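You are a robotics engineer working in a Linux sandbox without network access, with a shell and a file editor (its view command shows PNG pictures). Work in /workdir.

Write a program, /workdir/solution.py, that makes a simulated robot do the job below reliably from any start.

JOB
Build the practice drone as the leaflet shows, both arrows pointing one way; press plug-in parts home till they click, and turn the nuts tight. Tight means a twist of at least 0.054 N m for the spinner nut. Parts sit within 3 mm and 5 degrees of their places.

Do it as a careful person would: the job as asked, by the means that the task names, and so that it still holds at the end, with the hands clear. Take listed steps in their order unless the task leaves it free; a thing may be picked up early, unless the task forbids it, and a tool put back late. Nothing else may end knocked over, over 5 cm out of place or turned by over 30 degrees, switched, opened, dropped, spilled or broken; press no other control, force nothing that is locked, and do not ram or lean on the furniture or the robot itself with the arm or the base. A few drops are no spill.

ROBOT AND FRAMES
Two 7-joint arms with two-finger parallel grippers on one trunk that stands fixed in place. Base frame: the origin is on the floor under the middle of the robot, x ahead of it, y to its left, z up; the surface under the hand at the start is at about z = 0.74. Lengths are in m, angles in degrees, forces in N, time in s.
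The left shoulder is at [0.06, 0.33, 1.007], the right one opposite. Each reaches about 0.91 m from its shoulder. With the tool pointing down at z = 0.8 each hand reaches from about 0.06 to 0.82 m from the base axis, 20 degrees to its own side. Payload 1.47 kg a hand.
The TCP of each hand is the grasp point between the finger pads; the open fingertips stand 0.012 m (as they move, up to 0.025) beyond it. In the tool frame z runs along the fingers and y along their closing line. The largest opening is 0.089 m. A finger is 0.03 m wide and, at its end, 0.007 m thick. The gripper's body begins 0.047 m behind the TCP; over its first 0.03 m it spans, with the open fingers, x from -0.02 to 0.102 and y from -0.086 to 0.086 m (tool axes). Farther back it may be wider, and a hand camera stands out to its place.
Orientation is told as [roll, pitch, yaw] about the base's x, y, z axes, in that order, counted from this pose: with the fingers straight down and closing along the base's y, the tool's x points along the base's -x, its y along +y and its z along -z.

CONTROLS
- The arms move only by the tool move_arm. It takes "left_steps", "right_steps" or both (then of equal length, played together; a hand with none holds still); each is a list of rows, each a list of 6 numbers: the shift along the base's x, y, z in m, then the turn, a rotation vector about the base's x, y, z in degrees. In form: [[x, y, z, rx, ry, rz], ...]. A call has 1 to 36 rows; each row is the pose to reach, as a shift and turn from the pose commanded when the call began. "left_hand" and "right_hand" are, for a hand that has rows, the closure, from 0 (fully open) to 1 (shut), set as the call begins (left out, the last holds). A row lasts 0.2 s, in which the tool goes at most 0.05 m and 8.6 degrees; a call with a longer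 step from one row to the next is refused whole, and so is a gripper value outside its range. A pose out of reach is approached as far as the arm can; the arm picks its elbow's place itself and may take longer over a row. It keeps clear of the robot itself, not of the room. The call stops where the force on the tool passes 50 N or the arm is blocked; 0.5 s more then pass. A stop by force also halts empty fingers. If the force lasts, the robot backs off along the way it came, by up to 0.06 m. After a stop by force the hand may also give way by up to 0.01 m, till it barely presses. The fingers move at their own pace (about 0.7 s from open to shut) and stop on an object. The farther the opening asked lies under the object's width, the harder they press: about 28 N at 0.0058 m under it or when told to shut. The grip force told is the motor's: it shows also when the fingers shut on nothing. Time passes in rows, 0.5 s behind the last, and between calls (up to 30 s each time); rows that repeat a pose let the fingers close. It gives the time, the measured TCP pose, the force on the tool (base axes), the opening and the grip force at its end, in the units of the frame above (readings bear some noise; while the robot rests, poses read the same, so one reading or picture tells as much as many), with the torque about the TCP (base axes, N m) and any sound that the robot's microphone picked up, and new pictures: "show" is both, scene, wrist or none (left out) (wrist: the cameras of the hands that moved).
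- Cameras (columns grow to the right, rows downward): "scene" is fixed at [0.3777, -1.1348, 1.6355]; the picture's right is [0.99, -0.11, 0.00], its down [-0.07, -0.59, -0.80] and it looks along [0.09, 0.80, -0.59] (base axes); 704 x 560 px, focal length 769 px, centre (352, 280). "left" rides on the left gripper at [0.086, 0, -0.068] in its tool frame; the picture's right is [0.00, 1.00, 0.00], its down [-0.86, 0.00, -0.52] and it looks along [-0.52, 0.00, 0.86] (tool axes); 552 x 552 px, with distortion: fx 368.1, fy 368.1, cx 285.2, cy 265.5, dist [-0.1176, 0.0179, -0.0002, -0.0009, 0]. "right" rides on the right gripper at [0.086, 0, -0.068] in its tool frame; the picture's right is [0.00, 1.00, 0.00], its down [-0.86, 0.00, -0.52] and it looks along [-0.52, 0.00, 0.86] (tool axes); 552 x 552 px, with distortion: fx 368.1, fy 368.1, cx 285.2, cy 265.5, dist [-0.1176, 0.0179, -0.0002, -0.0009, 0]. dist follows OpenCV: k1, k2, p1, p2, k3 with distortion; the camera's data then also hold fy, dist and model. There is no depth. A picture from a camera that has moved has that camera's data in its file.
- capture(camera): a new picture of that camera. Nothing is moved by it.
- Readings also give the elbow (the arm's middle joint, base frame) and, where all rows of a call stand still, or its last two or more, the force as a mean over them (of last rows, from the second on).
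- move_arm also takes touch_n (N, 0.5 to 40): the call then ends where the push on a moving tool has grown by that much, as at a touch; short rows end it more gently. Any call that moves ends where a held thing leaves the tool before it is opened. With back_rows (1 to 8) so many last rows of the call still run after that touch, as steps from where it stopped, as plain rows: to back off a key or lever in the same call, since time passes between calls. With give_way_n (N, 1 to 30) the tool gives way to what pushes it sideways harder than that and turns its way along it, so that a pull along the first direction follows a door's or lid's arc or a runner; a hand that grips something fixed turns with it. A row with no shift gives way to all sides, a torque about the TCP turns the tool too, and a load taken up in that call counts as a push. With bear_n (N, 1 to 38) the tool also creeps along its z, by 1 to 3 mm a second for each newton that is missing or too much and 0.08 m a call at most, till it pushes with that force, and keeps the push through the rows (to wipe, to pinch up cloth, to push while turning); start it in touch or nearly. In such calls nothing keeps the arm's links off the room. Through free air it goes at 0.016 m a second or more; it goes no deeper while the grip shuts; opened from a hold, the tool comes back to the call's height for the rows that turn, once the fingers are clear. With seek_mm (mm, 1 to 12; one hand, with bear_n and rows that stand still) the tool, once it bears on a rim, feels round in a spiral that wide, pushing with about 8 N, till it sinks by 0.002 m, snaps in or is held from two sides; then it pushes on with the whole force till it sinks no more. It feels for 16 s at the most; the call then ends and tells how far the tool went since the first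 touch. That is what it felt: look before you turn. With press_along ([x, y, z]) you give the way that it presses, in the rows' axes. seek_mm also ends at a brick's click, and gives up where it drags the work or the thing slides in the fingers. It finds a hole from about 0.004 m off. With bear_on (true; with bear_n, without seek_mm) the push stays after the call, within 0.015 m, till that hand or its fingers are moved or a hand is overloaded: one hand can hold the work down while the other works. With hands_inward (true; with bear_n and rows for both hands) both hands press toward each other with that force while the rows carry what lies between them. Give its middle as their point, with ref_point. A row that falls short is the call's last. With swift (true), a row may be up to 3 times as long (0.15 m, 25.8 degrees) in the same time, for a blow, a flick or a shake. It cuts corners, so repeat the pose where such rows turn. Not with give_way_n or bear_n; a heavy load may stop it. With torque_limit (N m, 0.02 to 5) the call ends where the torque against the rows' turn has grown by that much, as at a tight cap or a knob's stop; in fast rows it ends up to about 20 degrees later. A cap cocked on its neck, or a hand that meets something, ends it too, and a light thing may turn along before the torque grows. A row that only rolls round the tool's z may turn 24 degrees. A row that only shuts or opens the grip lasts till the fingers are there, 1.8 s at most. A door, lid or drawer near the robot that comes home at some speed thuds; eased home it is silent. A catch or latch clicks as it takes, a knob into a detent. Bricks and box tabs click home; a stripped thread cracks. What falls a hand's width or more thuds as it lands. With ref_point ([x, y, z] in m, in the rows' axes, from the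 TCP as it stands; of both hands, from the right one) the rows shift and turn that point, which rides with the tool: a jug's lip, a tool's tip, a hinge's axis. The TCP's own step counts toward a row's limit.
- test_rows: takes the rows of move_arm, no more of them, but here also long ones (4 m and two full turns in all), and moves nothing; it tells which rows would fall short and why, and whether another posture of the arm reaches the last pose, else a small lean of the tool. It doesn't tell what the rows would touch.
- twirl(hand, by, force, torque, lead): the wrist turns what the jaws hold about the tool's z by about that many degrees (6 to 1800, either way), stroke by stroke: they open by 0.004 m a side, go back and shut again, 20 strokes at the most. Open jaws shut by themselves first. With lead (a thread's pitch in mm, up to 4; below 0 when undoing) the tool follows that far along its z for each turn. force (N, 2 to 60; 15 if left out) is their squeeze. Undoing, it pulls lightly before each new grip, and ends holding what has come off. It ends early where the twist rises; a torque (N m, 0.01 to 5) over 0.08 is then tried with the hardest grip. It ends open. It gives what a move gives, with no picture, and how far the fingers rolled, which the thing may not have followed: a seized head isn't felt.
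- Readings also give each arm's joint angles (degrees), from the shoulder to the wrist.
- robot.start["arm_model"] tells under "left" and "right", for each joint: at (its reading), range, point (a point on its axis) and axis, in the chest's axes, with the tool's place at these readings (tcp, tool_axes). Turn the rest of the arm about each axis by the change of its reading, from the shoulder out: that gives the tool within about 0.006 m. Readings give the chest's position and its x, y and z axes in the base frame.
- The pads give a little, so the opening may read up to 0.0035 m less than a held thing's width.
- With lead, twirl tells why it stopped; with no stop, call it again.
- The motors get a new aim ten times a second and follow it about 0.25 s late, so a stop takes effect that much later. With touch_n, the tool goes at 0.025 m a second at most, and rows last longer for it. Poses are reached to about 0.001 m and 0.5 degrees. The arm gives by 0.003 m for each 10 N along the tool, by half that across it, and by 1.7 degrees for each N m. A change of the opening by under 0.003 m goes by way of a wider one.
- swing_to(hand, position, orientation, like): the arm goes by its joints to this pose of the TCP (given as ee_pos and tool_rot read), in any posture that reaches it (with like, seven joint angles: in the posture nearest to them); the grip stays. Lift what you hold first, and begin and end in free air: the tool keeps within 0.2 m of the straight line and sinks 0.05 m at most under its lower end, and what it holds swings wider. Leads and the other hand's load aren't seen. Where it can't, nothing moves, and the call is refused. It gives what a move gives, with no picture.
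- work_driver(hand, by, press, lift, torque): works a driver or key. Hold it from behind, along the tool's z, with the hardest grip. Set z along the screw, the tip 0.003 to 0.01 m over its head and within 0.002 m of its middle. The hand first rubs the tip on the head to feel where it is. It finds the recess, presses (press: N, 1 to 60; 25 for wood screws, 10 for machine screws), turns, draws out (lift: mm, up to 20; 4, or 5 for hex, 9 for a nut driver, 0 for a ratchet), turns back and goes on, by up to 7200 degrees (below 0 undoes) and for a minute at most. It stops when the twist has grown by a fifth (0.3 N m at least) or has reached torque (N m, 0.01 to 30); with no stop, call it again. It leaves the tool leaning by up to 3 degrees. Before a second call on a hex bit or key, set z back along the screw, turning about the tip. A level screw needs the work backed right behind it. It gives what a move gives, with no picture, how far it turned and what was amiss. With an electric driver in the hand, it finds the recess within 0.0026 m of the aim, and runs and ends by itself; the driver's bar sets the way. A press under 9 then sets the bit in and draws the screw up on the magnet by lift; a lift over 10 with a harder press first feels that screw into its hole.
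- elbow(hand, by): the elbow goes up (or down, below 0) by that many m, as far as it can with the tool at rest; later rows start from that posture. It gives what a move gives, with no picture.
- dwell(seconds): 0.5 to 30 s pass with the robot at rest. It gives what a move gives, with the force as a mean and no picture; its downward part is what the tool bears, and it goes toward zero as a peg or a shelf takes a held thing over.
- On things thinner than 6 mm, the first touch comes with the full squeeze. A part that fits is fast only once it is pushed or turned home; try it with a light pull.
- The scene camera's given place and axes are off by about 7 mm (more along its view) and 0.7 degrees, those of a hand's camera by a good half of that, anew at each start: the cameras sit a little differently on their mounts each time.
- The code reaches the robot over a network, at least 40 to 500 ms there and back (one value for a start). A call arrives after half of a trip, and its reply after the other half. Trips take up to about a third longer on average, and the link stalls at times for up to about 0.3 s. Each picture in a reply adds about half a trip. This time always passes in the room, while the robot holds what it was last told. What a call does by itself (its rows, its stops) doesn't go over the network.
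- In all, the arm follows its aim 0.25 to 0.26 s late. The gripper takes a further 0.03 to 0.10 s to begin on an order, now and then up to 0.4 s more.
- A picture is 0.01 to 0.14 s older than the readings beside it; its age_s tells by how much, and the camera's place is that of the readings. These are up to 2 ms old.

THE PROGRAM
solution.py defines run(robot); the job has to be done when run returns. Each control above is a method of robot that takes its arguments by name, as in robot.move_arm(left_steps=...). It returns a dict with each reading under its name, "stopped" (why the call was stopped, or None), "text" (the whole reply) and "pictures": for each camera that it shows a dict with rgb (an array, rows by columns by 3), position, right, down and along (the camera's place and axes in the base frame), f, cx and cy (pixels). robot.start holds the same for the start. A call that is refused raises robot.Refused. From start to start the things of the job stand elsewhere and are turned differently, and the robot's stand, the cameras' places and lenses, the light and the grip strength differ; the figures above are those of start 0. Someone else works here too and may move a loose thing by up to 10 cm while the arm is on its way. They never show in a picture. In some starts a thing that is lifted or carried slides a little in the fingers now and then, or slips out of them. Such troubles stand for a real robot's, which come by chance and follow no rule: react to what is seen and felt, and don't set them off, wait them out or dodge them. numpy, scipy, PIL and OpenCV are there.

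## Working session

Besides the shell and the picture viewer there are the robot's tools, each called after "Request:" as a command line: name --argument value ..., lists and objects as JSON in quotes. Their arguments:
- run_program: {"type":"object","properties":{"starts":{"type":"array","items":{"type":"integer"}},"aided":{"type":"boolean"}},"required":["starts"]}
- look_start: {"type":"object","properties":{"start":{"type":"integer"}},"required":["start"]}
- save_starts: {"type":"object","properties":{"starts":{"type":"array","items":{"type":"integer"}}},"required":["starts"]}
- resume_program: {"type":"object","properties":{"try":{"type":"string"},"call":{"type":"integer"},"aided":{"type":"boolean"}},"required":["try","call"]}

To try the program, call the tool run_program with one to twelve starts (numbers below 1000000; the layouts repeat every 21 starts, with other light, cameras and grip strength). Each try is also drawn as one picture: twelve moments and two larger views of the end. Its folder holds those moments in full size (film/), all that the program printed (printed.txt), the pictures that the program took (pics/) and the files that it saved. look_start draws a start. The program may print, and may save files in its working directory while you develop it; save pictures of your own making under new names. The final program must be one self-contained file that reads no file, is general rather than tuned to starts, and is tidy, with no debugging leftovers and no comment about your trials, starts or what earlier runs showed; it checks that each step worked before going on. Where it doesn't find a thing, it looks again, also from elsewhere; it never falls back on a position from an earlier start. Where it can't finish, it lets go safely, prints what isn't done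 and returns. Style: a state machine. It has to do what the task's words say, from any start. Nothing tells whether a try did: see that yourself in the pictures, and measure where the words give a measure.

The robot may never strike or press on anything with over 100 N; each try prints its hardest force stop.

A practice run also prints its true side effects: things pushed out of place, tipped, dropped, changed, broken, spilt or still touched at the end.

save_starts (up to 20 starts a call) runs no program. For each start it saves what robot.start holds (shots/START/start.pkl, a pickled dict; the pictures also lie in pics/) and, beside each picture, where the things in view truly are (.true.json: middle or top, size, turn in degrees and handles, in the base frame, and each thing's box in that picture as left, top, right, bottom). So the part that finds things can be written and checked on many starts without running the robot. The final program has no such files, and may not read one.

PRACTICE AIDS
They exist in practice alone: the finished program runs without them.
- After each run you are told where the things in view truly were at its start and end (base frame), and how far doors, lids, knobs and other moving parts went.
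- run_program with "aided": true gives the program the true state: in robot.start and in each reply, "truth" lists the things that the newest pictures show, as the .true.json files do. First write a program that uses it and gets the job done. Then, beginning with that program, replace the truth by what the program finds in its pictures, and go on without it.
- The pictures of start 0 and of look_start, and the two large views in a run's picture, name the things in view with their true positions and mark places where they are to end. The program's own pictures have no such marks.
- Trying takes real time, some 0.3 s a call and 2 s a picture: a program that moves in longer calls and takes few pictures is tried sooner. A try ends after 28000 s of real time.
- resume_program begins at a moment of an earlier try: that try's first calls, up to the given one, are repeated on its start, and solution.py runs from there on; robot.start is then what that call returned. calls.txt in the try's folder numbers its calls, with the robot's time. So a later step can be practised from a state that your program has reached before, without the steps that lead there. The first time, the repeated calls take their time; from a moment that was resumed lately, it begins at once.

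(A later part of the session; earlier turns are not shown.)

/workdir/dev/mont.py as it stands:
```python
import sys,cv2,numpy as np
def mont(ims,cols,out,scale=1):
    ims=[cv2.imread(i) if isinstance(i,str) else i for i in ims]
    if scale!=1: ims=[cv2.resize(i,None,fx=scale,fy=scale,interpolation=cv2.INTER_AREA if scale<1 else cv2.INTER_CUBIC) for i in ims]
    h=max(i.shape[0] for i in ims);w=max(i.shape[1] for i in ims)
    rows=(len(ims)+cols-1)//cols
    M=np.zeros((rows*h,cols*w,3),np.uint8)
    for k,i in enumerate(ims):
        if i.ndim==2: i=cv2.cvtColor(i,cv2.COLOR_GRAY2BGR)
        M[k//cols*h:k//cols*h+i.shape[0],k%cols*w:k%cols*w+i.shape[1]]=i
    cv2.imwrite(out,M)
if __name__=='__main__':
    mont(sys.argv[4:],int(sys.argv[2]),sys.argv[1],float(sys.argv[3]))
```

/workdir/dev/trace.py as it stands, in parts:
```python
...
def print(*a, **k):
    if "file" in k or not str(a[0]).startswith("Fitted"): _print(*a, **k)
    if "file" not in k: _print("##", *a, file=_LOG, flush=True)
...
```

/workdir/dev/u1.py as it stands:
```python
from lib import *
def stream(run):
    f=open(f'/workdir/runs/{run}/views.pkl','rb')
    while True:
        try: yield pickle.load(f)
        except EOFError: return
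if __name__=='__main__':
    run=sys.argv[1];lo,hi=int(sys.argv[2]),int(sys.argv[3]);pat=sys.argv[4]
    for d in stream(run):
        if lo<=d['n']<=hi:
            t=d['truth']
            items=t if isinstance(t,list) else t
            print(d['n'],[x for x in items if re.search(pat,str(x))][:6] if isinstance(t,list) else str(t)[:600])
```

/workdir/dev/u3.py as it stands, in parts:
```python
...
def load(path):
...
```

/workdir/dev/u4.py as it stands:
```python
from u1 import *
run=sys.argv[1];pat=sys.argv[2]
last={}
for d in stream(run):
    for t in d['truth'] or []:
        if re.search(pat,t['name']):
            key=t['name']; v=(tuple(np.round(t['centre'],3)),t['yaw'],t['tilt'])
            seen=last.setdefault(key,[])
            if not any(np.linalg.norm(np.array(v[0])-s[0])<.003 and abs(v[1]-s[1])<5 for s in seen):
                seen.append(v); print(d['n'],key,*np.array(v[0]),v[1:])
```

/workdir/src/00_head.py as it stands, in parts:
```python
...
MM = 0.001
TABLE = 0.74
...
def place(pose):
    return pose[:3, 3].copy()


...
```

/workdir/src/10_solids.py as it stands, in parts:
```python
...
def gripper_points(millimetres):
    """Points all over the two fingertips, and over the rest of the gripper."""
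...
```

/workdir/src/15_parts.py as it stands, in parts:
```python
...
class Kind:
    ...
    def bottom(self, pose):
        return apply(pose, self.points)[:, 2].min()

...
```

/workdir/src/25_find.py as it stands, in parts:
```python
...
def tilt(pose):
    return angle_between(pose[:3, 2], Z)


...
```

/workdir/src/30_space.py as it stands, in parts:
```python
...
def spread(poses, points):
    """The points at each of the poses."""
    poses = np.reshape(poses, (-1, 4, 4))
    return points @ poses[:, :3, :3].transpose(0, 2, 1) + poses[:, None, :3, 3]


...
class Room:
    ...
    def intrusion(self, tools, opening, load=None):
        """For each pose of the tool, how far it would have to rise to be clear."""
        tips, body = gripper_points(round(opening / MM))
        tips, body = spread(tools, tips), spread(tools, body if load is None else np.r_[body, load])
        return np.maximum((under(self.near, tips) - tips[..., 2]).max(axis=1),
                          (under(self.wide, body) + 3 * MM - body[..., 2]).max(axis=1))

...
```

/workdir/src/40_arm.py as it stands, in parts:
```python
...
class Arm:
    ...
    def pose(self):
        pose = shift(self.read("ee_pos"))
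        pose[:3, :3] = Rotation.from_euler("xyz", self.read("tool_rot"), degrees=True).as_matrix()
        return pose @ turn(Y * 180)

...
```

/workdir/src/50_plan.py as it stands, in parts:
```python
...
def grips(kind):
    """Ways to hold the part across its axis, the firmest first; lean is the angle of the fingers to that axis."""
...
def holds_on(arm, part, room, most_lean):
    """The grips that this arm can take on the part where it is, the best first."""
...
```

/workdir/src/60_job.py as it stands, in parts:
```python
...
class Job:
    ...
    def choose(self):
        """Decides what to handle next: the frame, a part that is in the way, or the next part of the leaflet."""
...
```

```bash
cd /workdir && awk '/^  2(4[6-9]|5[0-9]|6[0-8]) /{p=1} /^  269 /{p=0} p' runs/017_start24/trace.txt | cut -c1-170 | grep -v "track_held"; cd dev; python u4.py 017_start24 "red|motor" | head -20; ls ../runs/017_start24/pics | head -3
```

```text
  246 580.5 l move_20 {'hand': 0.0} [600.2 168.4 107.7] y-19.9 t0.4 F[-0.6  0.4  0.5] w88.3 J=[-19 103  11  52 -10]   
  247 581.9 l move_4 {'hand': 0.0} [603.6 179.7 103.4] y-15.5 t0.4 F[ 0.5 -0.3 -0.1] w88.3 J=[-20 103  12  52  -8]   
  248 582.8 l move_1 {'show': 'wrist'} [604.3 179.1 103.4] y-15.5 t0.4 F[-0.5 -0.3  0.2] w88.3 J=[-20 103  12  52  -8]   
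  249 587.5 l move_20 {'hand': 0.0} [585.7 218.8  94.7] y-74.8 t30.6 F[-0.4  0.2  0.1] w88.3 J=[   4  120   47   39 -107]   
  250 588.5 l move_2 {'hand': 0.0} [586.1 219.8  94.6] y-75.4 t30.8 F[ 0.  -0.1  0.2] w88.3 J=[   4  120   46   41 -108]   
  251 589.3 l move_1 {'show': 'wrist'} [586.  219.7  94.7] y-75.4 t30.8 F[-0.1  0.   0. ] w88.3 J=[   4  120   46   40 -108]   
     fit/track_frame 0.90 n320 d[0.1 0.4 0. ][0.  0.  0.1]
     find red motor: ['0.64 [587.  165.7  14. ] y153.0 t90.0']
     plan fit direct=False left cost 76 lean 75 w28 from [587.  165.7  14. ] y153.0 t90.0 to [574.2 372.3   4.1] y-27.0 t15.0 0.3s
grasp [red motor] real 694
  252 595.5 l move_20 {'hand': 0.55} [591.1 193.8  94.2] y14.6 t1.3 F[-0.6  0.2 -0.1] w39.8 J=[-27 109  14  47  20]   
  253 598.7 l move_13 {'hand': 0.55} [594.4 180.4  93.3] y62.8 t14.8 F[-0.3  0.2 -0.1] w39.8 J=[-28 101  32  60  54]   
  254 600.7 l move_7 {'hand': 0.55} [593.8 180.4  70.2] y62.8 t14.8 F[-1.3  0.4  0.2] w39.8 J=[-26 101  34  58  52]   
  255 601.6 l move_1 {'show': 'wrist'} [594.  180.3  70.6] y62.8 t14.8 F[-1.3 -0.2 -0.5] w39.8 J=[-26 101  34  58  52]   
     fit/grasp 0.68 n63 d[0.4 0.7 0. ][ 0. -0. -0.]
  256 602.5 l move_1  [594.2 179.   71.6] y62.8 t14.8 F[-0.2 -0.6 -0.8] w39.8 J=[-26 101  34  58  52]   
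  257 605.3 l move_11 {'touch_n': 5} [593.9 179.4  40.4] y62.8 t14.8 F[-0.3  0.7 -0.3] w39.8 J=[-25 102  36  55  51]   
  258 607.1 l move_4 {'hand': 1.0} [593.9 179.4  40.4] y62.7 t15.4 F[ 0.7 -0.2  0.1] w27.4 J=[-24 102  36  55  50]   
  259 608.0 l move_1 {'show': 'wrist'} [593.9 179.5  40.4] y62.7 t15.4 F[ 0.4 -0.7  0.1] w27.4 J=[-24 102  36  55  50]   
     fit/grasp 0.68 n41 d[0.1 1.4 0. ][-0. -0. -2.]
  260 610.4 l move_8  [594.3 179.5  72.8] y62.7 t15.4 F[ 0.1 -0.1  0.3] w27.4 J=[-28 101  35  59  51]   
carry [red motor] real 712
  261 611.2 l move_1 {'show': 'wrist'} [594.1 179.5  72.4] y62.7 t15.4 F[ 0.5  0.5 -1.1] w27.4 J=[-28 101  35  59  51]   
  262 613.7 l move_9  [594.7 180.3 116.6] y62.7 t15.4 F[ 0.1  1.  -0.4] w27.4 J=[-29 100  32  63  54]   
  263 618.4 l move_20  [589.1 278.5 117. ] y-21.3 t20.5 F[1.  1.7 0.5] w27.4 J=[-17 130  25  21 -37]   
  264 623.0 l move_20  [584.3 389.6 117.2] y-115.5 t60.0 F[ 0.4 -0.3 -1.1] w27.4 J=[  -4   61   39  111 -143]   
  265 624.0 l move_2  [584.7 391.  117.3] y-116.6 t60.3 F[ 0.  -0.6 -0.8] w27.4 J=[  -3   58   39  113 -143]   
  266 626.8 l move_11  [582.8 390.9  59.3] y-116.5 t60.4 F[-0.5 -0.2 -0.1] w27.4 J=[  -3   58   38  109 -146]   
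set_down [red motor] real 728
  267 627.7 l move_1 {'show': 'wrist'} [582.8 391.   59.5] y-116.5 t60.4 F[ 0.7  0.4 -0.4] w27.4 J=[  -3   58   38  109 -146]   
  268 630.2 l move_9 {'touch_n': 2.5} [584.3 391.9  30.9] y-113.4 t60.0 F[ 0.1  0.1 -0.5] w27.4 J=[  -3   55   37  108 -145]   
4 red motor 0.407 0.252 0.763 (-31.0, 0)
4 green motor 0.545 0.294 0.763 (86.0, 0)
4 blue motor 0.427 0.398 0.763 (-55.0, 0)
4 yellow motor 0.715 0.489 0.763 (134.0, 0)
215 red motor 0.406 0.252 0.796 (-31.0, 1)
225 red motor 0.598 0.187 0.754 (152.0, 90)
261 red motor 0.597 0.186 0.785 (153.0, 90)
267 red motor 0.57 0.366 0.8 (-106.0, 14)
275 red motor 0.573 0.372 0.763 (-105.0, 0)
287 red motor 0.574 0.372 0.795 (-105.0, 0)
291 red motor 0.694 0.087 0.827 (-158.0, 0)
298 red motor 0.694 0.086 0.794 (-157.0, 0)
312 green motor 0.545 0.294 0.795 (86.0, 1)
317 green motor 0.666 -0.124 0.827 (-38.0, 1)
323 green motor 0.666 -0.124 0.794 (-38.0, 0)
339 blue motor 0.427 0.398 0.796 (-55.0, 0)
344 blue motor 0.456 -0.095 0.827 (-97.0, 0)
351 blue motor 0.456 -0.096 0.794 (-97.0, 0)
366 yellow motor 0.715 0.489 0.795 (134.0, 0)
371 yellow motor 0.485 0.115 0.826 (83.0, 1)
000_left.json
000_left.png
000_right.json
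```

```bash
cd /workdir && for r in runs/01[3-7]_*; do awk -v r=$r '/^[a-z_]+ \[/{st=$0} /pop|crack|thud|click/{ if (st !~ /screw/) print r, st, "|", substr($0,1,150)}' $r/trace.txt; done | cut -c1-220 | head -20; grep -h "passed\|50 N\|force on the tool passed" runs/01*/trace.txt | cut -c1-220 | head -5; grep -l "passed 50\|passed" runs/01*/trace.txt
```

```text
runs/017_start36 carry [spinner nut] real 2431 |   805 2086.5 r move_20  [ 647.3 -246.4  128.2] y4.2 t0.2 F[ 1.   1.6 -0.2] w0.0 J=[-14  94   8  58  -1] ['thud'] the held thing left the tool 
  431 993.8 r twirl {'by': 900, 'force': 20, 'torque': 0.08, 'lead': 0.8} [654.9 -73.8 102.1] y39.1 t0.0 F[ 0.9 -0.7  0.2] w16.6 J=[ 19  77 -15  62  -8]  the force on the tool passed its limit at 50 N (the readings are f
  432 994.6 r move_1 {'show': 'wrist'} [655.3 -73.7 101.7] y39.3 t0.1 F[-0.5 -0.4  0.3] w16.6 J=[ 19  77 -15  62  -8]   {'stops so far': '1, the hardest at 50 N'}
  433 1045.0 r twirl {'by': 900, 'force': 20, 'torque': 0.08, 'lead': 0.8} [654.7 -76.6  99.9] y-140.9 t0.6 F[-0.9 -1.  -0.1] w24.6 J=[-21  78  16  60 156]   {'stops so far': '1, the hardest at 50 N', 'fingers rolled': 9
  434 1045.9 r move_1 {'show': 'wrist'} [654.6 -76.6  99.9] y-140.9 t0.6 F[ 0.4 -0.1 -0.7] w24.6 J=[-21  78  16  60 156]   {'stops so far': '1, the hardest at 50 N'}
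  435 1103.2 r twirl {'by': 900, 'force': 20, 'torque': 0.08, 'lead': 0.8} [654.7 -76.9  99.7] y-141.0 t0.1 F[ 0.4  0.  -0.3] w24.6 J=[-22  78  17  62 155]   {'stops so far': '1, the hardest at 50 N', 'fingers rolled': 9
runs/016_start21/trace.txtawk: fatal: cannot open file `runs/013_start21/trace.txt' for reading: No such file or directory
awk: fatal: cannot open file `runs/013_start22/trace.txt' for reading: No such file or directory
awk: fatal: cannot open file `runs/013_start23/trace.txt' for reading: No such file or directory
awk: fatal: cannot open file `runs/014_start24/trace.txt' for reading: No such file or directory
awk: fatal: cannot open file `runs/014_start25/trace.txt' for reading: No such file or directory
awk: fatal: cannot open file `runs/014_start26/trace.txt' for reading: No such file or directory
awk: fatal: cannot open file `runs/014_start27/trace.txt' for reading: No such file or directory
awk: fatal: cannot open file `runs/014_start28/trace.txt' for reading: No such file or directory
awk: fatal: cannot open file `runs/014_start29/trace.txt' for reading: No such file or directory
awk: fatal: cannot open file `runs/014_start30/trace.txt' for reading: No such file or directory
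awk: fatal: cannot open file `runs/014_start31/trace.txt' for reading: No such file or directory
awk: fatal: cannot open file `runs/014_start32/trace.txt' for reading: No such file or directory
awk: fatal: cannot open file `runs/014_start33/trace.txt' for reading: No such file or directory
awk: fatal: cannot open file `runs/014_start34/trace.txt' for reading: No such file or directory
awk: fatal: cannot open file `runs/014_start35/trace.txt' for reading: No such file or directory
```

```bash
cd /workdir && cat dev/u3.py dev/lib.py; ls runs/017_start24/*.pkz | tail -9; grep -h "twirl" runs/01*/trace.txt | sed 's/.*J=\[[^]]*\]//' | grep -v TRUTH | sed "s/{'fingers.*//" | sort | uniq -c | sort -rn | cut -c1-330
```

```text
from lib import *
import zlib
class R:
    class Refused(Exception): pass
_NAMES={k.name:k for k in KINDS}
def load(path):
    d=pickle.loads(zlib.decompress(open(path,'rb').read()))
    r=R();r.start=dict(pickle.load(open('/workdir/tmp/start.pkl','rb')));r.start.update(d['start']);job=Job(r)
    job.frame,job.held=d['frame'],d['held']
    job.done,job.todo=([Step(_NAMES[n],s,a) for n,s,a in d[key]] for key in('done','todo'))
    job.loose=[Part(_NAMES[n],p) for n,p in d['loose']];job.arm=job.arms[d['arm']]
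    for a,v in zip(job.arms,d['arms']): a.lens.error,a.lens.gain,a.aim,a.bias=v
    job.ground=Ground.__new__(Ground);job.ground.__dict__.update(d['ground'])
    return job
if __name__=='__main__':
    if not os.path.exists('tmp/start.pkl'): pickle.dump(survey(21)[0]['start'],open('tmp/start.pkl','wb'))
    job=load('runs/015_start31/state_0088.pkz');a=job.arms[0]
    print(a.kinematics.limits.T)
    for p in [tool_pose([.585,-.045,.85],-35,55),tool_pose([.607,-.06,.878],-35,31)]+[aimed_at(np.array([x,y,TABLE]),d,h,l) for x,y,d,h,l in SURVEY]:
        print(place(p).round(2),a.kinematics.solve(p)[0].round(),a.strain(p))
    job=load('runs/015_start22/state_0162.pkz')
    goal,b=plan_slide(job.arms,job.frame,job.ground,job.loose);print(place(job.frame),bearing(job.frame[:3,0]),step_between(job.frame,goal))
    for arm,grip in itertools.product(job.arms,frame_grips()):
        print(arm.hand,[(Room(job.ground,job.drone(job.done,f)[1:]+job.loose).intrusion(f@grip.pose,grip.width+SLACK).round(3),arm.strain(f@grip.pose).round()) for f in (job.frame,goal)])
    job=load('runs/015_start34/state_0107.pkz') if os.path.exists('runs/015_start34/state_0107.pkz') else load(sorted(glob.glob('runs/015_start34/state_*'))[1])
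    job.choose();p=job.make_plan();print(job.part.kind.name,p.grip.width,p.cost);room=job.room(job.part)
    for w in (0,4,8,12):
        t=p.goal@p.grip.pose;tips,body=gripper_points(round(p.grip.width/MM+w));tips,body=apply(t,tips),apply(t,body)
        print(w,(under(room.near,tips)-tips[:,2]).max(),(under(room.wide,body)+3*MM-body[:,2]).max())
import glob,os,sys,pickle,time,types
sys.path.insert(0,'/workdir/dev')
exec(''.join(open(f).read() for f in sorted(glob.glob('/workdir/src/*.py'))))
from mont import mont
np.set_printoptions(suppress=True,linewidth=220)
def old(files,lenses):
    out=[]
    for f in files:
        d=pickle.load(open(f,'rb'));p=d['pic'];r=d['read']
        h=d.get('hand') or ('left' if np.linalg.norm(p['position']-r['left_ee_pos'])<0.13 else 'right')
        v=View(p,lenses[h],r[h+'_grip_width']);v.hand=h;v.name=f;v.truth=r.get('truth');out.append(v)
    return out
def draw(v,solids,pose,others=(),size=380,reach=3,pad=15):
    e=match_edges(v,solids,pose,reach,others);uv=v.project(apply(pose,e.points))
    al=np.clip(v.project(apply(pose,corners(solids))),0,552)
    c=(al.min(0)+al.max(0))/2;r=(al.max(0)-al.min(0)).max()/2+pad;k=size/2/r
    im=cv2.warpAffine(np.clip(v.rgb*v.lens.gain*1.2,0,255).astype(np.uint8)[:,:,::-1].copy(),np.array([[k,0,size/2-k*c[0]],[0,k,size/2-k*c[1]]]),(size,size),flags=cv2.INTER_CUBIC)
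    m=np.full(len(uv),9.);m[e.found]=abs(misses(e,pose))
    for q,mm in zip(uv,m): cv2.circle(im,tuple(int(x) for x in np.round(((q-c)*k+size/2))),1,(0,255,0) if mm<1.1 else (0,0,255),-1)
    return im
def fitdims(make,P,groups,fixed=(),lenses=(),reaches=(6,4,3,2,2),sig=3):
    names=[k for k in P if k not in fixed];x=np.zeros(len(names)+3*len(groups)+7*len(lenses));n=len(names)
    e0=[l.error.copy() for l in lenses];P=dict(P)
    def mk(d): return make(types.SimpleNamespace(**{**P,**{k:P[k]+v*(.03 if k=='tw' else 1) for k,v in zip(names,d)}}))
    def poses(x):
        for i,l in enumerate(lenses): l.error=e0[i]+x[n+3*len(groups)+7*i:][:7]*[1,1,1,1,1,1,0]
        return [nudged(g[1],np.r_[x[n+3*i:n+3*i+2]*MM,0,0,0,x[n+3*i+2]]) for i,g in enumerate(groups)]
    for reach in reaches:
        S=mk(x[:n]);Ps=poses(x);M=[(i,match_edges(v,S,Ps[i],reach)) for i,g in enumerate(groups) for v in g[0]]
        SS=[mk(x[:n]+.02*np.eye(n)[k]) for k in range(n)];J=[]
        D=[np.array([(lambda d:d*(length(d)<1e-4)[:,None])(T[j].points[length(s.points[:,None]-T[j].points).argmin(1)]-s.points) for T in SS])/.02 for j,s in enumerate(S)]
        for i,e in M:
            pts=e.points[e.found];nr=e.normals[e.found];A=[];B=[];DA=[];DB=[]
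            for j,s in enumerate(S):
                r=cv2.convexHull(np.clip(e.view.project(apply(Ps[i],s.points)),-900,1400).astype(np.float32),returnPoints=False)[:,0];q=np.roll(r,-1)
                A.append(s.points[r]);B.append(s.points[q]);DA.append(D[j][:,r]);DB.append(D[j][:,q])
            A=np.concatenate(A);B=np.concatenate(B);DA=np.concatenate(DA,1);DB=np.concatenate(DB,1)
            f=np.clip(((pts[:,None]-A)*(B-A)).sum(2)/(length(B-A)**2+1e-15),0,1);k=length(pts[:,None]-A-f[...,None]*(B-A)).argmin(1);f=f[np.arange(len(k)),k][:,None]
            d=DA[:,k]*(1-f)+DB[:,k]*f
            J.append((((e.view.project(apply(Ps[i],pts+d*.1))-e.view.project(apply(Ps[i],pts)))*nr).sum(2)*10).T)
        J=np.concatenate(J);x0=x.copy()
        def res(x):
            Ps=poses(x);return np.r_[np.concatenate([misses(e,Ps[i]) for i,e in M])+J@(x[:n]-x0[:n]),x/sig*.3]
        r=least_squares(res,x,loss='cauchy',f_scale=reach/4,max_nfev=12);x=r.x
    print('n',len(r.fun),'med',np.median(abs(r.fun)).round(2),'in',(abs(r.fun)<1.1).sum()/sum(len(e.points) for i,e in M))
    out={**P,**{k:round(P[k]+v*(.03 if k=='tw' else 1),2) for k,v in zip(names,x)}}
    print(' '.join(f'{k}={v}' for k,v in out.items()),x[n:].round(2))
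    return mk(x[:n]),poses(x)
def tp(x,y,z,yaw): return shift([x,y,z])@turn(Z*yaw)
def survey(k):
    d=pickle.load(open(glob.glob(f'/workdir/runs/01[34]_start{k}/survey.pkl')[0],'rb'))
    L={h:Lens() for h in HANDS};vs=[]
    for v in d['views']:
        w=View(v['pic'],L[v['hand']],v['read'][v['hand']+'_grip_width']);w.hand=v['hand'];w.name=v['name'];vs.append(w)
    for h in HANDS: L[h].balance([v for v in vs if v.hand==h])
    f=f'/workdir/tmp/cal_{k}.pkl';F=None
    if os.path.exists(f):
        F,e=pickle.load(open(f,'rb'))
        for h in HANDS: L[h].error=e[h]
    return d,L,vs,F
KINDS_={'flight controller':CONTROLLER,'white canopy':CANOPY,'flight battery':BATTERY,'antenna mast':MAST,'spinner nut':NUT,'black propeller':BLACK_PROPELLER,'orange propeller':ORANGE_PROPELLER,**{f'{c} motor':m for c,m in MOTORS.items()}}
def centre(kind,pose): return apply(pose,(kind.points.min(0)+kind.points.max(0))/2)
runs/017_start24/state_0486.pkz
runs/017_start24/state_0503.pkz
runs/017_start24/state_0519.pkz
runs/017_start24/state_0535.pkz
runs/017_start24/state_0551.pkz
runs/017_start24/state_0567.pkz
runs/017_start24/state_0583.pkz
runs/017_start24/state_0599.pkz
runs/017_start24/state_0615.pkz
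     53    
     39   the twist at the wrist rose to the torque asked for 
     27  ['pop'] it has come off its thread and is still held 
     19   the jaws are shut, and hold nothing 
      8   the jaws are shut, and hold nothing {'stops so far': '1, the hardest at 50 N', 'fingers rolled': 0.0, 'strokes': 0}
      6   it has come off its thread and is still held 
      2  ['snap'] it has come off its thread and is still held 
      2    {'stops so far': '1, the hardest at 50 N', 'fingers rolled': 900.0, 'strokes': 6}
      1 ## pull after twirl 0.27 -0.05
      1 ## pull after twirl -0.03 -0.39
      1  ['pop']  
      1   the twist at the wrist rose to the torque asked for {'stops so far': '1, the hardest at 50 N', 'fingers rolled': 2.0, 'strokes': 2}
      1   the twist at the wrist rose to the torque asked for {'stops so far': '1, the hardest at 50 N', 'fingers rolled': 12.0, 'strokes': 2}
      1   the grip shut on nothing {'stops so far': '1, the hardest at 50 N', 'fingers rolled': 150.0, 'strokes': 2}
      1   the grip shut on nothing 
      1   the force on the tool passed its limit at 50 N (the readings are from after the stop) {'stops so far': '1, the hardest at 50 N', 'fingers rolled': 340.0, 'strokes': 3}
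      1   577 1240.9 r twirl {'by': 900, 'force': 20, 'torque': 0.08, 'lead': 0.8} [689.3 -25.  101.7] y-74.1 t0.1 F[0.2 1.4 0.7] w15.9 J3,7=[  7. 102.] ['pop'] it has come off its thread and is still held {'heard': 'pop', 'fingers rolled': 106.0, 'strokes': 2}
      1   456 1097.7 r twirl {'by': 900, 'force': 20, 'torque': 0.08, 'lead': 0.8} [459.3 111.  100.6] y81.5 t4.5 F[-0.1  0.5 -0.4] w24.7 J3,7=[ 24. -26.]  the twist at the wrist rose to the torque asked for 
      1   455 1063.6 r twirl {'by': 900, 'force': 20, 'torque': 0.08, 'lead': 0.8} [458.9 110.1 100.9] y44.5 t4.1 F[-0.1  0.1  0. ] w24.7 J3,7=[18.  8.]   
      1   454 1006.2 r twirl {'by': 900, 'force': 20, 'torque': 0.08, 'lead': 0.8} [457.9 110.3 101.1] y45.3 t4.0 F[ 0.5  0.5 -0.1] w24.7 J3,7=[23. 10.]   
      1   426 917.4 r twirl {'by': 900, 'force': 20, 'torque': 0.08, 'lead': 0.8} [659.3 -67.1 102.1] y-38.7 t0.3 F[-0.1 -0.3 -0.2] w15.8 J3,7=[13. 68.] ['pop'] it has come off its thread and is still held {'heard': 'pop', 'fingers rolled': 250.0, 'strokes': 3}
```

```bash
cd /workdir && awk '/^  42[2-9] /{p=1} /^  436 /{p=0} p' runs/016_start21/trace.txt | cut -c1-250; cat dev/x1.py | cut -c1-220
```

```text
  422 958.5 r move_1 {'show': 'wrist'} [657.5 -69.5 128.6] y30.2 t0.1 F[ 0.1 -0.8  0.7] w16.0 J=[ 25  73 -19  67   3]   
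     fit/track_held 0.97 n33 d[-0. -0.  0.][ 0.  0. -0.]
     fit/track_held 0.97 n33 d[0. 0. 0.][0. 0. 0.]
     fit/track_held 1.00 n32 d[-0.3 -0.2 -0.3][ 0.1 -0.1  0. ]
     fit/track_frame 0.77 n252 d[ 0.2 -0.8  0. ][ 0.   0.  -0.9]
  423 959.7 r move_2  [655.  -72.9 128.4] y30.2 t0.1 F[-0.2  0.7 -0.4] w16.0 J=[ 26  75 -19  66   3]   
  424 960.6 r move_1 {'show': 'wrist'} [655.3 -72.9 128.8] y30.2 t0.1 F[-0.2 -0.2  0.9] w16.0 J=[ 26  75 -19  66   3]   
     fit/track_held 0.97 n33 d[-0. -0.  0.][-0.  0. -0.]
     fit/track_held 0.97 n33 d[0. 0. 0.][0. 0. 0.]
     fit/track_held 1.00 n32 d[-0.3 -0.2 -0.3][ 0.1 -0.1  0. ]
     fit/track_frame 0.78 n256 d[-0.1  0.2  0. ][0. 0. 0.]
screw [spinner nut] real 634
  425 962.6 r move_6  [653.7 -71.9 111.5] y30.2 t0.1 F[-0.2 -0.2 -0.5] w16.0 J=[ 25  76 -19  64   4]   
  426 963.4 r move_1 {'show': 'wrist'} [653.7 -71.9 111.6] y30.2 t0.1 F[-0.4  0.  -0.4] w16.0 J=[ 25  76 -19  64   4]   
   TRUTH over [('frame', [0.55, 0.035, 0.761], 179.0, 0), ('motor', [0.655, -0.073, 0.794], 120.0, 0), ('r nut', [0.654, -0.072, 0.835], 150.0, 0)]
  427 966.5 r move_11 {'touch_n': 3} [653.7 -73.1 101.7] y30.2 t0.1 F[-0.2 -0.2  0.3] w16.0 J=[ 25  77 -20  63   4]  the force on the tool changed by as much as was asked 
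  428 967.3 r move_1 {'show': 'wrist'} [653.7 -73.1 101.7] y30.2 t0.1 F[ 0.5 -0.8  0.3] w16.0 J=[ 25  77 -20  63   4]   
   TRUTH on [('frame', [0.55, 0.034, 0.761], 179.0, 0), ('motor', [0.655, -0.073, 0.794], 120.0, 0), ('r nut', [0.655, -0.073, 0.825], 150.0, 0)]
  429 970.6 r twirl {'by': 900, 'force': 20, 'torque': 0.08, 'lead': 0.8} [653.7 -73.  101.5] y19.6 t0.1 F[-0.1 -0.6  0. ] w16.0 J=[ 23  77 -18  62  13] ['pop'] it has come off its thread and is still held {'fingers rolled': 11.0, 'strokes': 1}
  430 971.5 r move_1 {'show': 'wrist'} [653.7 -73.  101.5] y19.6 t0.1 F[-0.3 -0.3 -0.8] w16.0 J=[ 23  77 -18  62  13]   
   TRUTH twirl [('frame', [0.55, 0.034, 0.761], 179.0, 0), ('motor', [0.655, -0.073, 0.794], 122.0, 0), ('r nut', [0.655, -0.073, 0.825], 139.0, 0)]
  431 993.8 r twirl {'by': 900, 'force': 20, 'torque': 0.08, 'lead': 0.8} [654.9 -73.8 102.1] y39.1 t0.0 F[ 0.9 -0.7  0.2] w16.6 J=[ 19  77 -15  62  -8]  the force on the tool passed its limit at 50 N (the readings are from after the stop) {'stops so
  432 994.6 r move_1 {'show': 'wrist'} [655.3 -73.7 101.7] y39.3 t0.1 F[-0.5 -0.4  0.3] w16.6 J=[ 19  77 -15  62  -8]   {'stops so far': '1, the hardest at 50 N'}
   TRUTH twirl [('frame', [0.552, 0.031, 0.761], 180.0, 0), ('motor', [0.657, -0.074, 0.796], 120.0, 3), ('r nut', [0.656, -0.073, 0.826], 159.0, 3)]
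  433 1045.0 r twirl {'by': 900, 'force': 20, 'torque': 0.08, 'lead': 0.8} [654.7 -76.6  99.9] y-140.9 t0.6 F[-0.9 -1.  -0.1] w24.6 J=[-21  78  16  60 156]   {'stops so far': '1, the hardest at 50 N', 'fingers rolled': 900.0, 'strokes': 6}
  434 1045.9 r move_1 {'show': 'wrist'} [654.6 -76.6  99.9] y-140.9 t0.6 F[ 0.4 -0.1 -0.7] w24.6 J=[-21  78  16  60 156]   {'stops so far': '1, the hardest at 50 N'}
   TRUTH twirl [('frame', [0.55, 0.031, 0.761], 179.0, 0), ('motor', [0.655, -0.076, 0.795], 116.0, 0), ('r nut', [0.655, -0.076, 0.824], -17.0, 0)]
  435 1103.2 r twirl {'by': 900, 'force': 20, 'torque': 0.08, 'lead': 0.8} [654.7 -76.9  99.7] y-141.0 t0.1 F[ 0.4  0.  -0.3] w24.6 J=[-22  78  17  62 155]   {'stops so far': '1, the hardest at 50 N', 'fingers rolled': 900.0, 'strokes': 6}

def _screw(self):
    arm = self.arm; mode = (sum(s.kind is NUT for s in self.done) + int(abs(self.frame[0, 0]) * 40)) % 4
    def tr(tag):
        arm.look(); p = place(arm.pose)
        ts = [t for t in arm.reply["truth"] if length(np.array(t["centre"][:2]) - p[:2]) < .02 or "frame" in t["name"]]
        _log("   TRUTH", tag, [(t["name"][-5:], t["centre"], t["yaw"], t["tilt"]) for t in ts])
    def latched(): return self.sounds[-1:] != ["pop"]
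    def relatch():
        arm.stay(4, opening=0); z = arm.pose[2, 3]
        for a in (0, 2, 1.5, 1.5, 1.5, 1.5):
            if latched(): break
            if a: arm.move(nudged(arm.aim, np.r_[0, 0, 0, 0, 0, a]))
            back = arm.aim
            arm.creep(raised(back, -6 * MM), 7, pace=MM)
            tr("relatch")
            arm.move(raised(back, .5 * MM), fast=MM); arm.weigh()
    def twirl(by, force):
        stopped = arm.call("twirl", hand=arm.hand, by=by, force=force, torque=TORQUE, lead=PITCH); arm.aim = arm.pose; tr("twirl"); return stopped or ""
    _log("MODE", mode)
    tool = self.tool_for(self.plan.goal)
    self.sounds.clear()
    arm.move(raised(tool, 13 * MM), fast=4 * MM); tr("over"); _log("   err", step_between(arm.aim, raised(tool, 13 * MM))[:3] / MM)
    arm.move(raised(tool, 10 * MM), fast=MM)
    if mode == 1:
        arm.stay(5, opening=arm.opening - .7 * MM); _log("   grip", arm.read("gripper_force"))
    arm.creep(raised(tool, (6.3 if mode in (0, 3) else 3.5) * MM), 3, pace=.7 * MM); tr("on"); _log("   err", step_between(arm.aim, tool)[:3] / MM)
    if arm.pose[2, 3] > tool[2, 3] + 7.3 * MM:
        arm.press(8, seek_mm=2); tr("seek")
    self.held = None
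    if mode in (0, 3):
        arm.stay(4, opening=.024); tr("released"); arm.move(raised(arm.aim, -1.5 * MM))
    first = list(self.sounds)
    twirl(180, {0: 6, 1: 6}.get(mode, 20))
    second = list(self.sounds)
    if not latched(): relatch()
    third = list(self.sounds)
    for _ in range(8):
        if "twist" in twirl(900, 10 if mode < 2 else 20): break
    fourth = list(self.sounds)
    if not latched(): relatch()
    fifth = list(self.sounds)
    stopped = twirl(180, 20)
    print("mode", mode, *["".join(x[0] for x in l) or "-" for l in (first, second, third, fourth, fifth, self.sounds)], stopped[4:10])
    self.let_go(NUT.widths[0])
    return self.check
Job.screw = _screw; _wrap("screw")
```

```bash
cd /workdir && for s in 30 36; do n=$(grep -n "has shifted" runs/017_start$s/trace.txt | head -1 | cut -d: -f1); sed -n "$((n-32)),$((n))p" runs/017_start$s/trace.txt | cut -c1-150 | grep -E "plan|fit/|##|move_[1-4] "; echo; done; cat > dev/u5.py <<'E'
from u3 import *
job=load('runs/017_start24/state_0503.pkz');job.choose();p=job.part;print(p.kind.name,place(p.pose),tilt(p.pose),p.pose[:3,:3].round(2),p.kind.bottom(p.pose))
room=job.room(p)
for a in job.arms: print([ (g.lean,round(g.cost)) for g in holds_on(a,p,room,180)][:5])
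g=grips(p.kind);tools=p.pose@np.array([x.pose for x in g[:40]])
print((room.intrusion(tools,.028)/MM).round(1)); print(((spread(tools,gripper_points(16)[0])[...,2].min(1)-TABLE)/MM).round(1))
E
python dev/u5.py
```

```text
  94 216.9 r move_1 {'show': 'wrist'} [ 762.5 -261.2  107.7] y124.9 t0.2 F[0.6 0.3 0.7] w88.8 J=[   3   47   -2   74 -118]   
  97 226.7 r move_1 {'show': 'wrist'} [ 746.9 -238.6  100.3] y-55.1 t30.8 F[ 0.2 -0.6 -0.8] w88.8 J=[-52  80  18  46  63]   
     plan fit direct=True right cost 34 lean 20 w48 from [ 768.4 -270.6    0. ] y9.4 t0.0 to [706.1  99.9  30. ] y89.9 t0.0 0.2s
  100 234.9 r move_1 {'show': 'wrist'} [ 769.3 -270.9   67.4] y-80.8 t20.3 F[-0.7  0.4  0.2] w59.9 J=[-47  45  25  73  83]   
     fit/grasp 1.00 n302 d[-0.1  0.3  0. ][0. 0. 0.]
  101 236.0 r move_1  [ 769.4 -270.8   67.7] y-80.9 t19.9 F[ 0.2 -1.  -0.1] w59.9 J=[-47  47  25  72  83]   
  103 241.1 r move_4 {'hand': 1.0} [ 768.9 -270.5   30.8] y-80.9 t19.9 F[0.  0.1 0.6] w48.3 J=[-46  47  26  68  84]   
  104 242.0 r move_1 {'show': 'wrist'} [ 768.9 -270.5   30.8] y-80.9 t19.9 F[-0.6  0.1 -0.2] w48.3 J=[-46  47  26  68  84]   
     fit/grasp 0.84 n343 d[-0.2  0.7  0. ][ 0.   0.  -0.1]
  106 245.3 r move_1 {'show': 'wrist'} [ 768.9 -270.6   63. ] y-80.9 t19.9 F[0.2 0.4 1.2] w48.3 J=[-46  47  25  71  83]   
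     fit/track_held 0.83 n342 d[-0.  0.  0.][0. 0. 0.]
     fit/track_held 0.83 n343 d[0.  0.  0.1][0. 0. 0.]
     fit/track_held 0.99 n347 d[ 0.1 -0.8  1.3][-0.2 -0.  -0. ]
  109 254.2 r move_3  [706.9 100.3 105.9] y0.2 t20.0 F[-0.9  0.1 -0.1] w48.3 J=[-31  44  19  57  31]   
  111 256.8 r move_1 {'show': 'wrist'} [707.2 100.   93.5] y0.2 t20.0 F[-0.2 -0.6  0.3] w48.3 J=[-31  45  19  56  31]   
     fit/track_held 0.82 n342 d[-0.  0.  0.][ 0. -0. -0.]
     fit/track_held 0.82 n343 d[0.  0.  0.1][0. 0. 0.]
     fit/track_held 1.00 n347 d[0.8 0.  1.3][ 0.  -0.2  0. ]
     fit/track_frame 0.89 n546 d[ 0.2 -0.1  0. ][ 0.  0. -0.]
## Trying again: the canopy has shifted in the fingers

  288 669.8 l move_1 {'show': 'wrist'} [597.2 606.2 108.4] y27.2 t0.2 F[0.  1.  0.5] w88.7 J=[ 6 92 -4 56  2]   
  291 677.3 l move_1 {'show': 'wrist'} [571.5 635.7 100.4] y-62.6 t30.7 F[ 0.4  0.5 -0.3] w88.7 J=[  37   89    6   61 -105]   
     plan fit direct=True left cost 6 lean 0 w28 from [590.2 602.8   0. ] y53.8 t0.0 to [ 465.3 -103.5   31. ] y-2.9 t0.0 1.0s
  294 686.4 l move_1 {'show': 'wrist'} [588.8 604.6  85.8] y23.5 t0.4 F[0.  0.1 0.8] w39.8 J=[ 5 96 -4 51 -2]   
     fit/grasp 0.97 n119 d[-0.1  0.1  0. ][ 0.  0. -0.]
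  295 687.6 l move_2  [589.3 601.3  86.3] y24.1 t0.3 F[-0.3  0.4 -0.3] w39.8 J=[ 5 96 -3 52 -1]   
  297 693.4 l move_4 {'hand': 1.0} [588.8 602.4  37.2] y24.1 t0.4 F[ 0.2 -0.1  0.5] w27.8 J=[ 6 97 -5 46  0]   
  298 694.2 l move_1 {'show': 'wrist'} [588.8 602.4  37.2] y24.1 t0.4 F[-0.1 -1.3  0.3] w27.8 J=[ 6 97 -5 46  0]   
     fit/grasp 0.81 n137 d[ 0.6 -0.1  0. ][-0.  -0.  -0.1]
  300 697.6 l move_1 {'show': 'wrist'} [589.3 601.4  68.9] y24.1 t0.4 F[ 0.4  0.1 -0.7] w27.8 J=[ 7 96 -4 50  0]   
     fit/track_held 0.78 n137 d[-0. -0.  0.][ 0.  0. -0.]
     fit/track_held 0.81 n137 d[ 0.   0.  -0.1][0. 0. 0.]
     fit/track_held 0.93 n138 d[-1.  -0.5 -1.3][ 0.1 -0.3  0. ]
  305 711.6 l move_1 {'show': 'wrist'} [ 463.1 -104.3  100.3] y-33.0 t0.1 F[ 0.   0.2 -0.5] w27.8 J=[ 32  95 -22  56  28]   
     fit/track_held 0.77 n137 d[0. 0. 0.][-0. -0. -0.]
     fit/track_held 0.78 n137 d[ 0.   0.  -0.1][0. 0. 0.]
     fit/track_held 0.66 n132 d[-6.2  4.  -5.8][1.5 2.3 0. ]
     fit/track_frame 0.88 n387 d[0.4 0.2 0. ][ 0.  0. -0.]
## Trying again: the yellow motor has shifted in the fingers

orange propeller [0.67546696 0.18537118 0.75058868] 18.114355915873638 [[-0.69 -0.72 -0.09]
 [ 0.71 -0.64 -0.3 ]
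 [ 0.16 -0.27  0.95]] 0.7395052240768994
[(20, 57), (0, 64), (10, 65), (0, 65), (25, 66)]
[]
[21.3 21.3 41.4  3.3 19.  41.4 19.6 19.6  2.1 42.   2.7 34.4 34.4 19.6 42.   5.4 39.6  1.6 17.3 39.6 37.7  2.1 17.8 45.4 23.8 26.3 45.4 17.8  5.3 37.7  0.3 40.6  0.9 32.7 32.7 17.8 40.6  3.6  4.5 37.6]
[5.6 5.6 4.7 6.6 6.6 4.7 7.4 7.4 7.8 4.  7.2 3.3 3.3 7.2 4.  7.8 6.4 8.4 8.4 6.4 7.9 7.8 9.2 1.4 5.3 5.3 1.4 9.2 7.8 7.9 9.6 5.8 9.  5.  5.  9.  5.8 9.6 5.4 7.9]
```

```bash
cd /workdir && cat > dev/pic.py <<'E'
from u1 import *
run=sys.argv[1];ns=[int(x) for x in sys.argv[2:]];ims=[]
for d in stream(run):
    if d['n'] in ns:
        im=cv2.imdecode(d['pic']['rgb'],1)[:,:,::-1].copy();cv2.putText(im,str(d['n']),(5,20),0,.6,(0,255,255),2);ims.append(im)
    if d['n']>max(ns): break
k=min(3,len(ims));ims+=[ims[0]*0]*(-len(ims)%k)
cv2.imwrite('/workdir/tmp/p.png',np.vstack([np.hstack(ims[i:i+k]) for i in range(0,len(ims),k)]))
E
cd dev; python pic.py 017_start24 489 492
```

```text
(no output)
```

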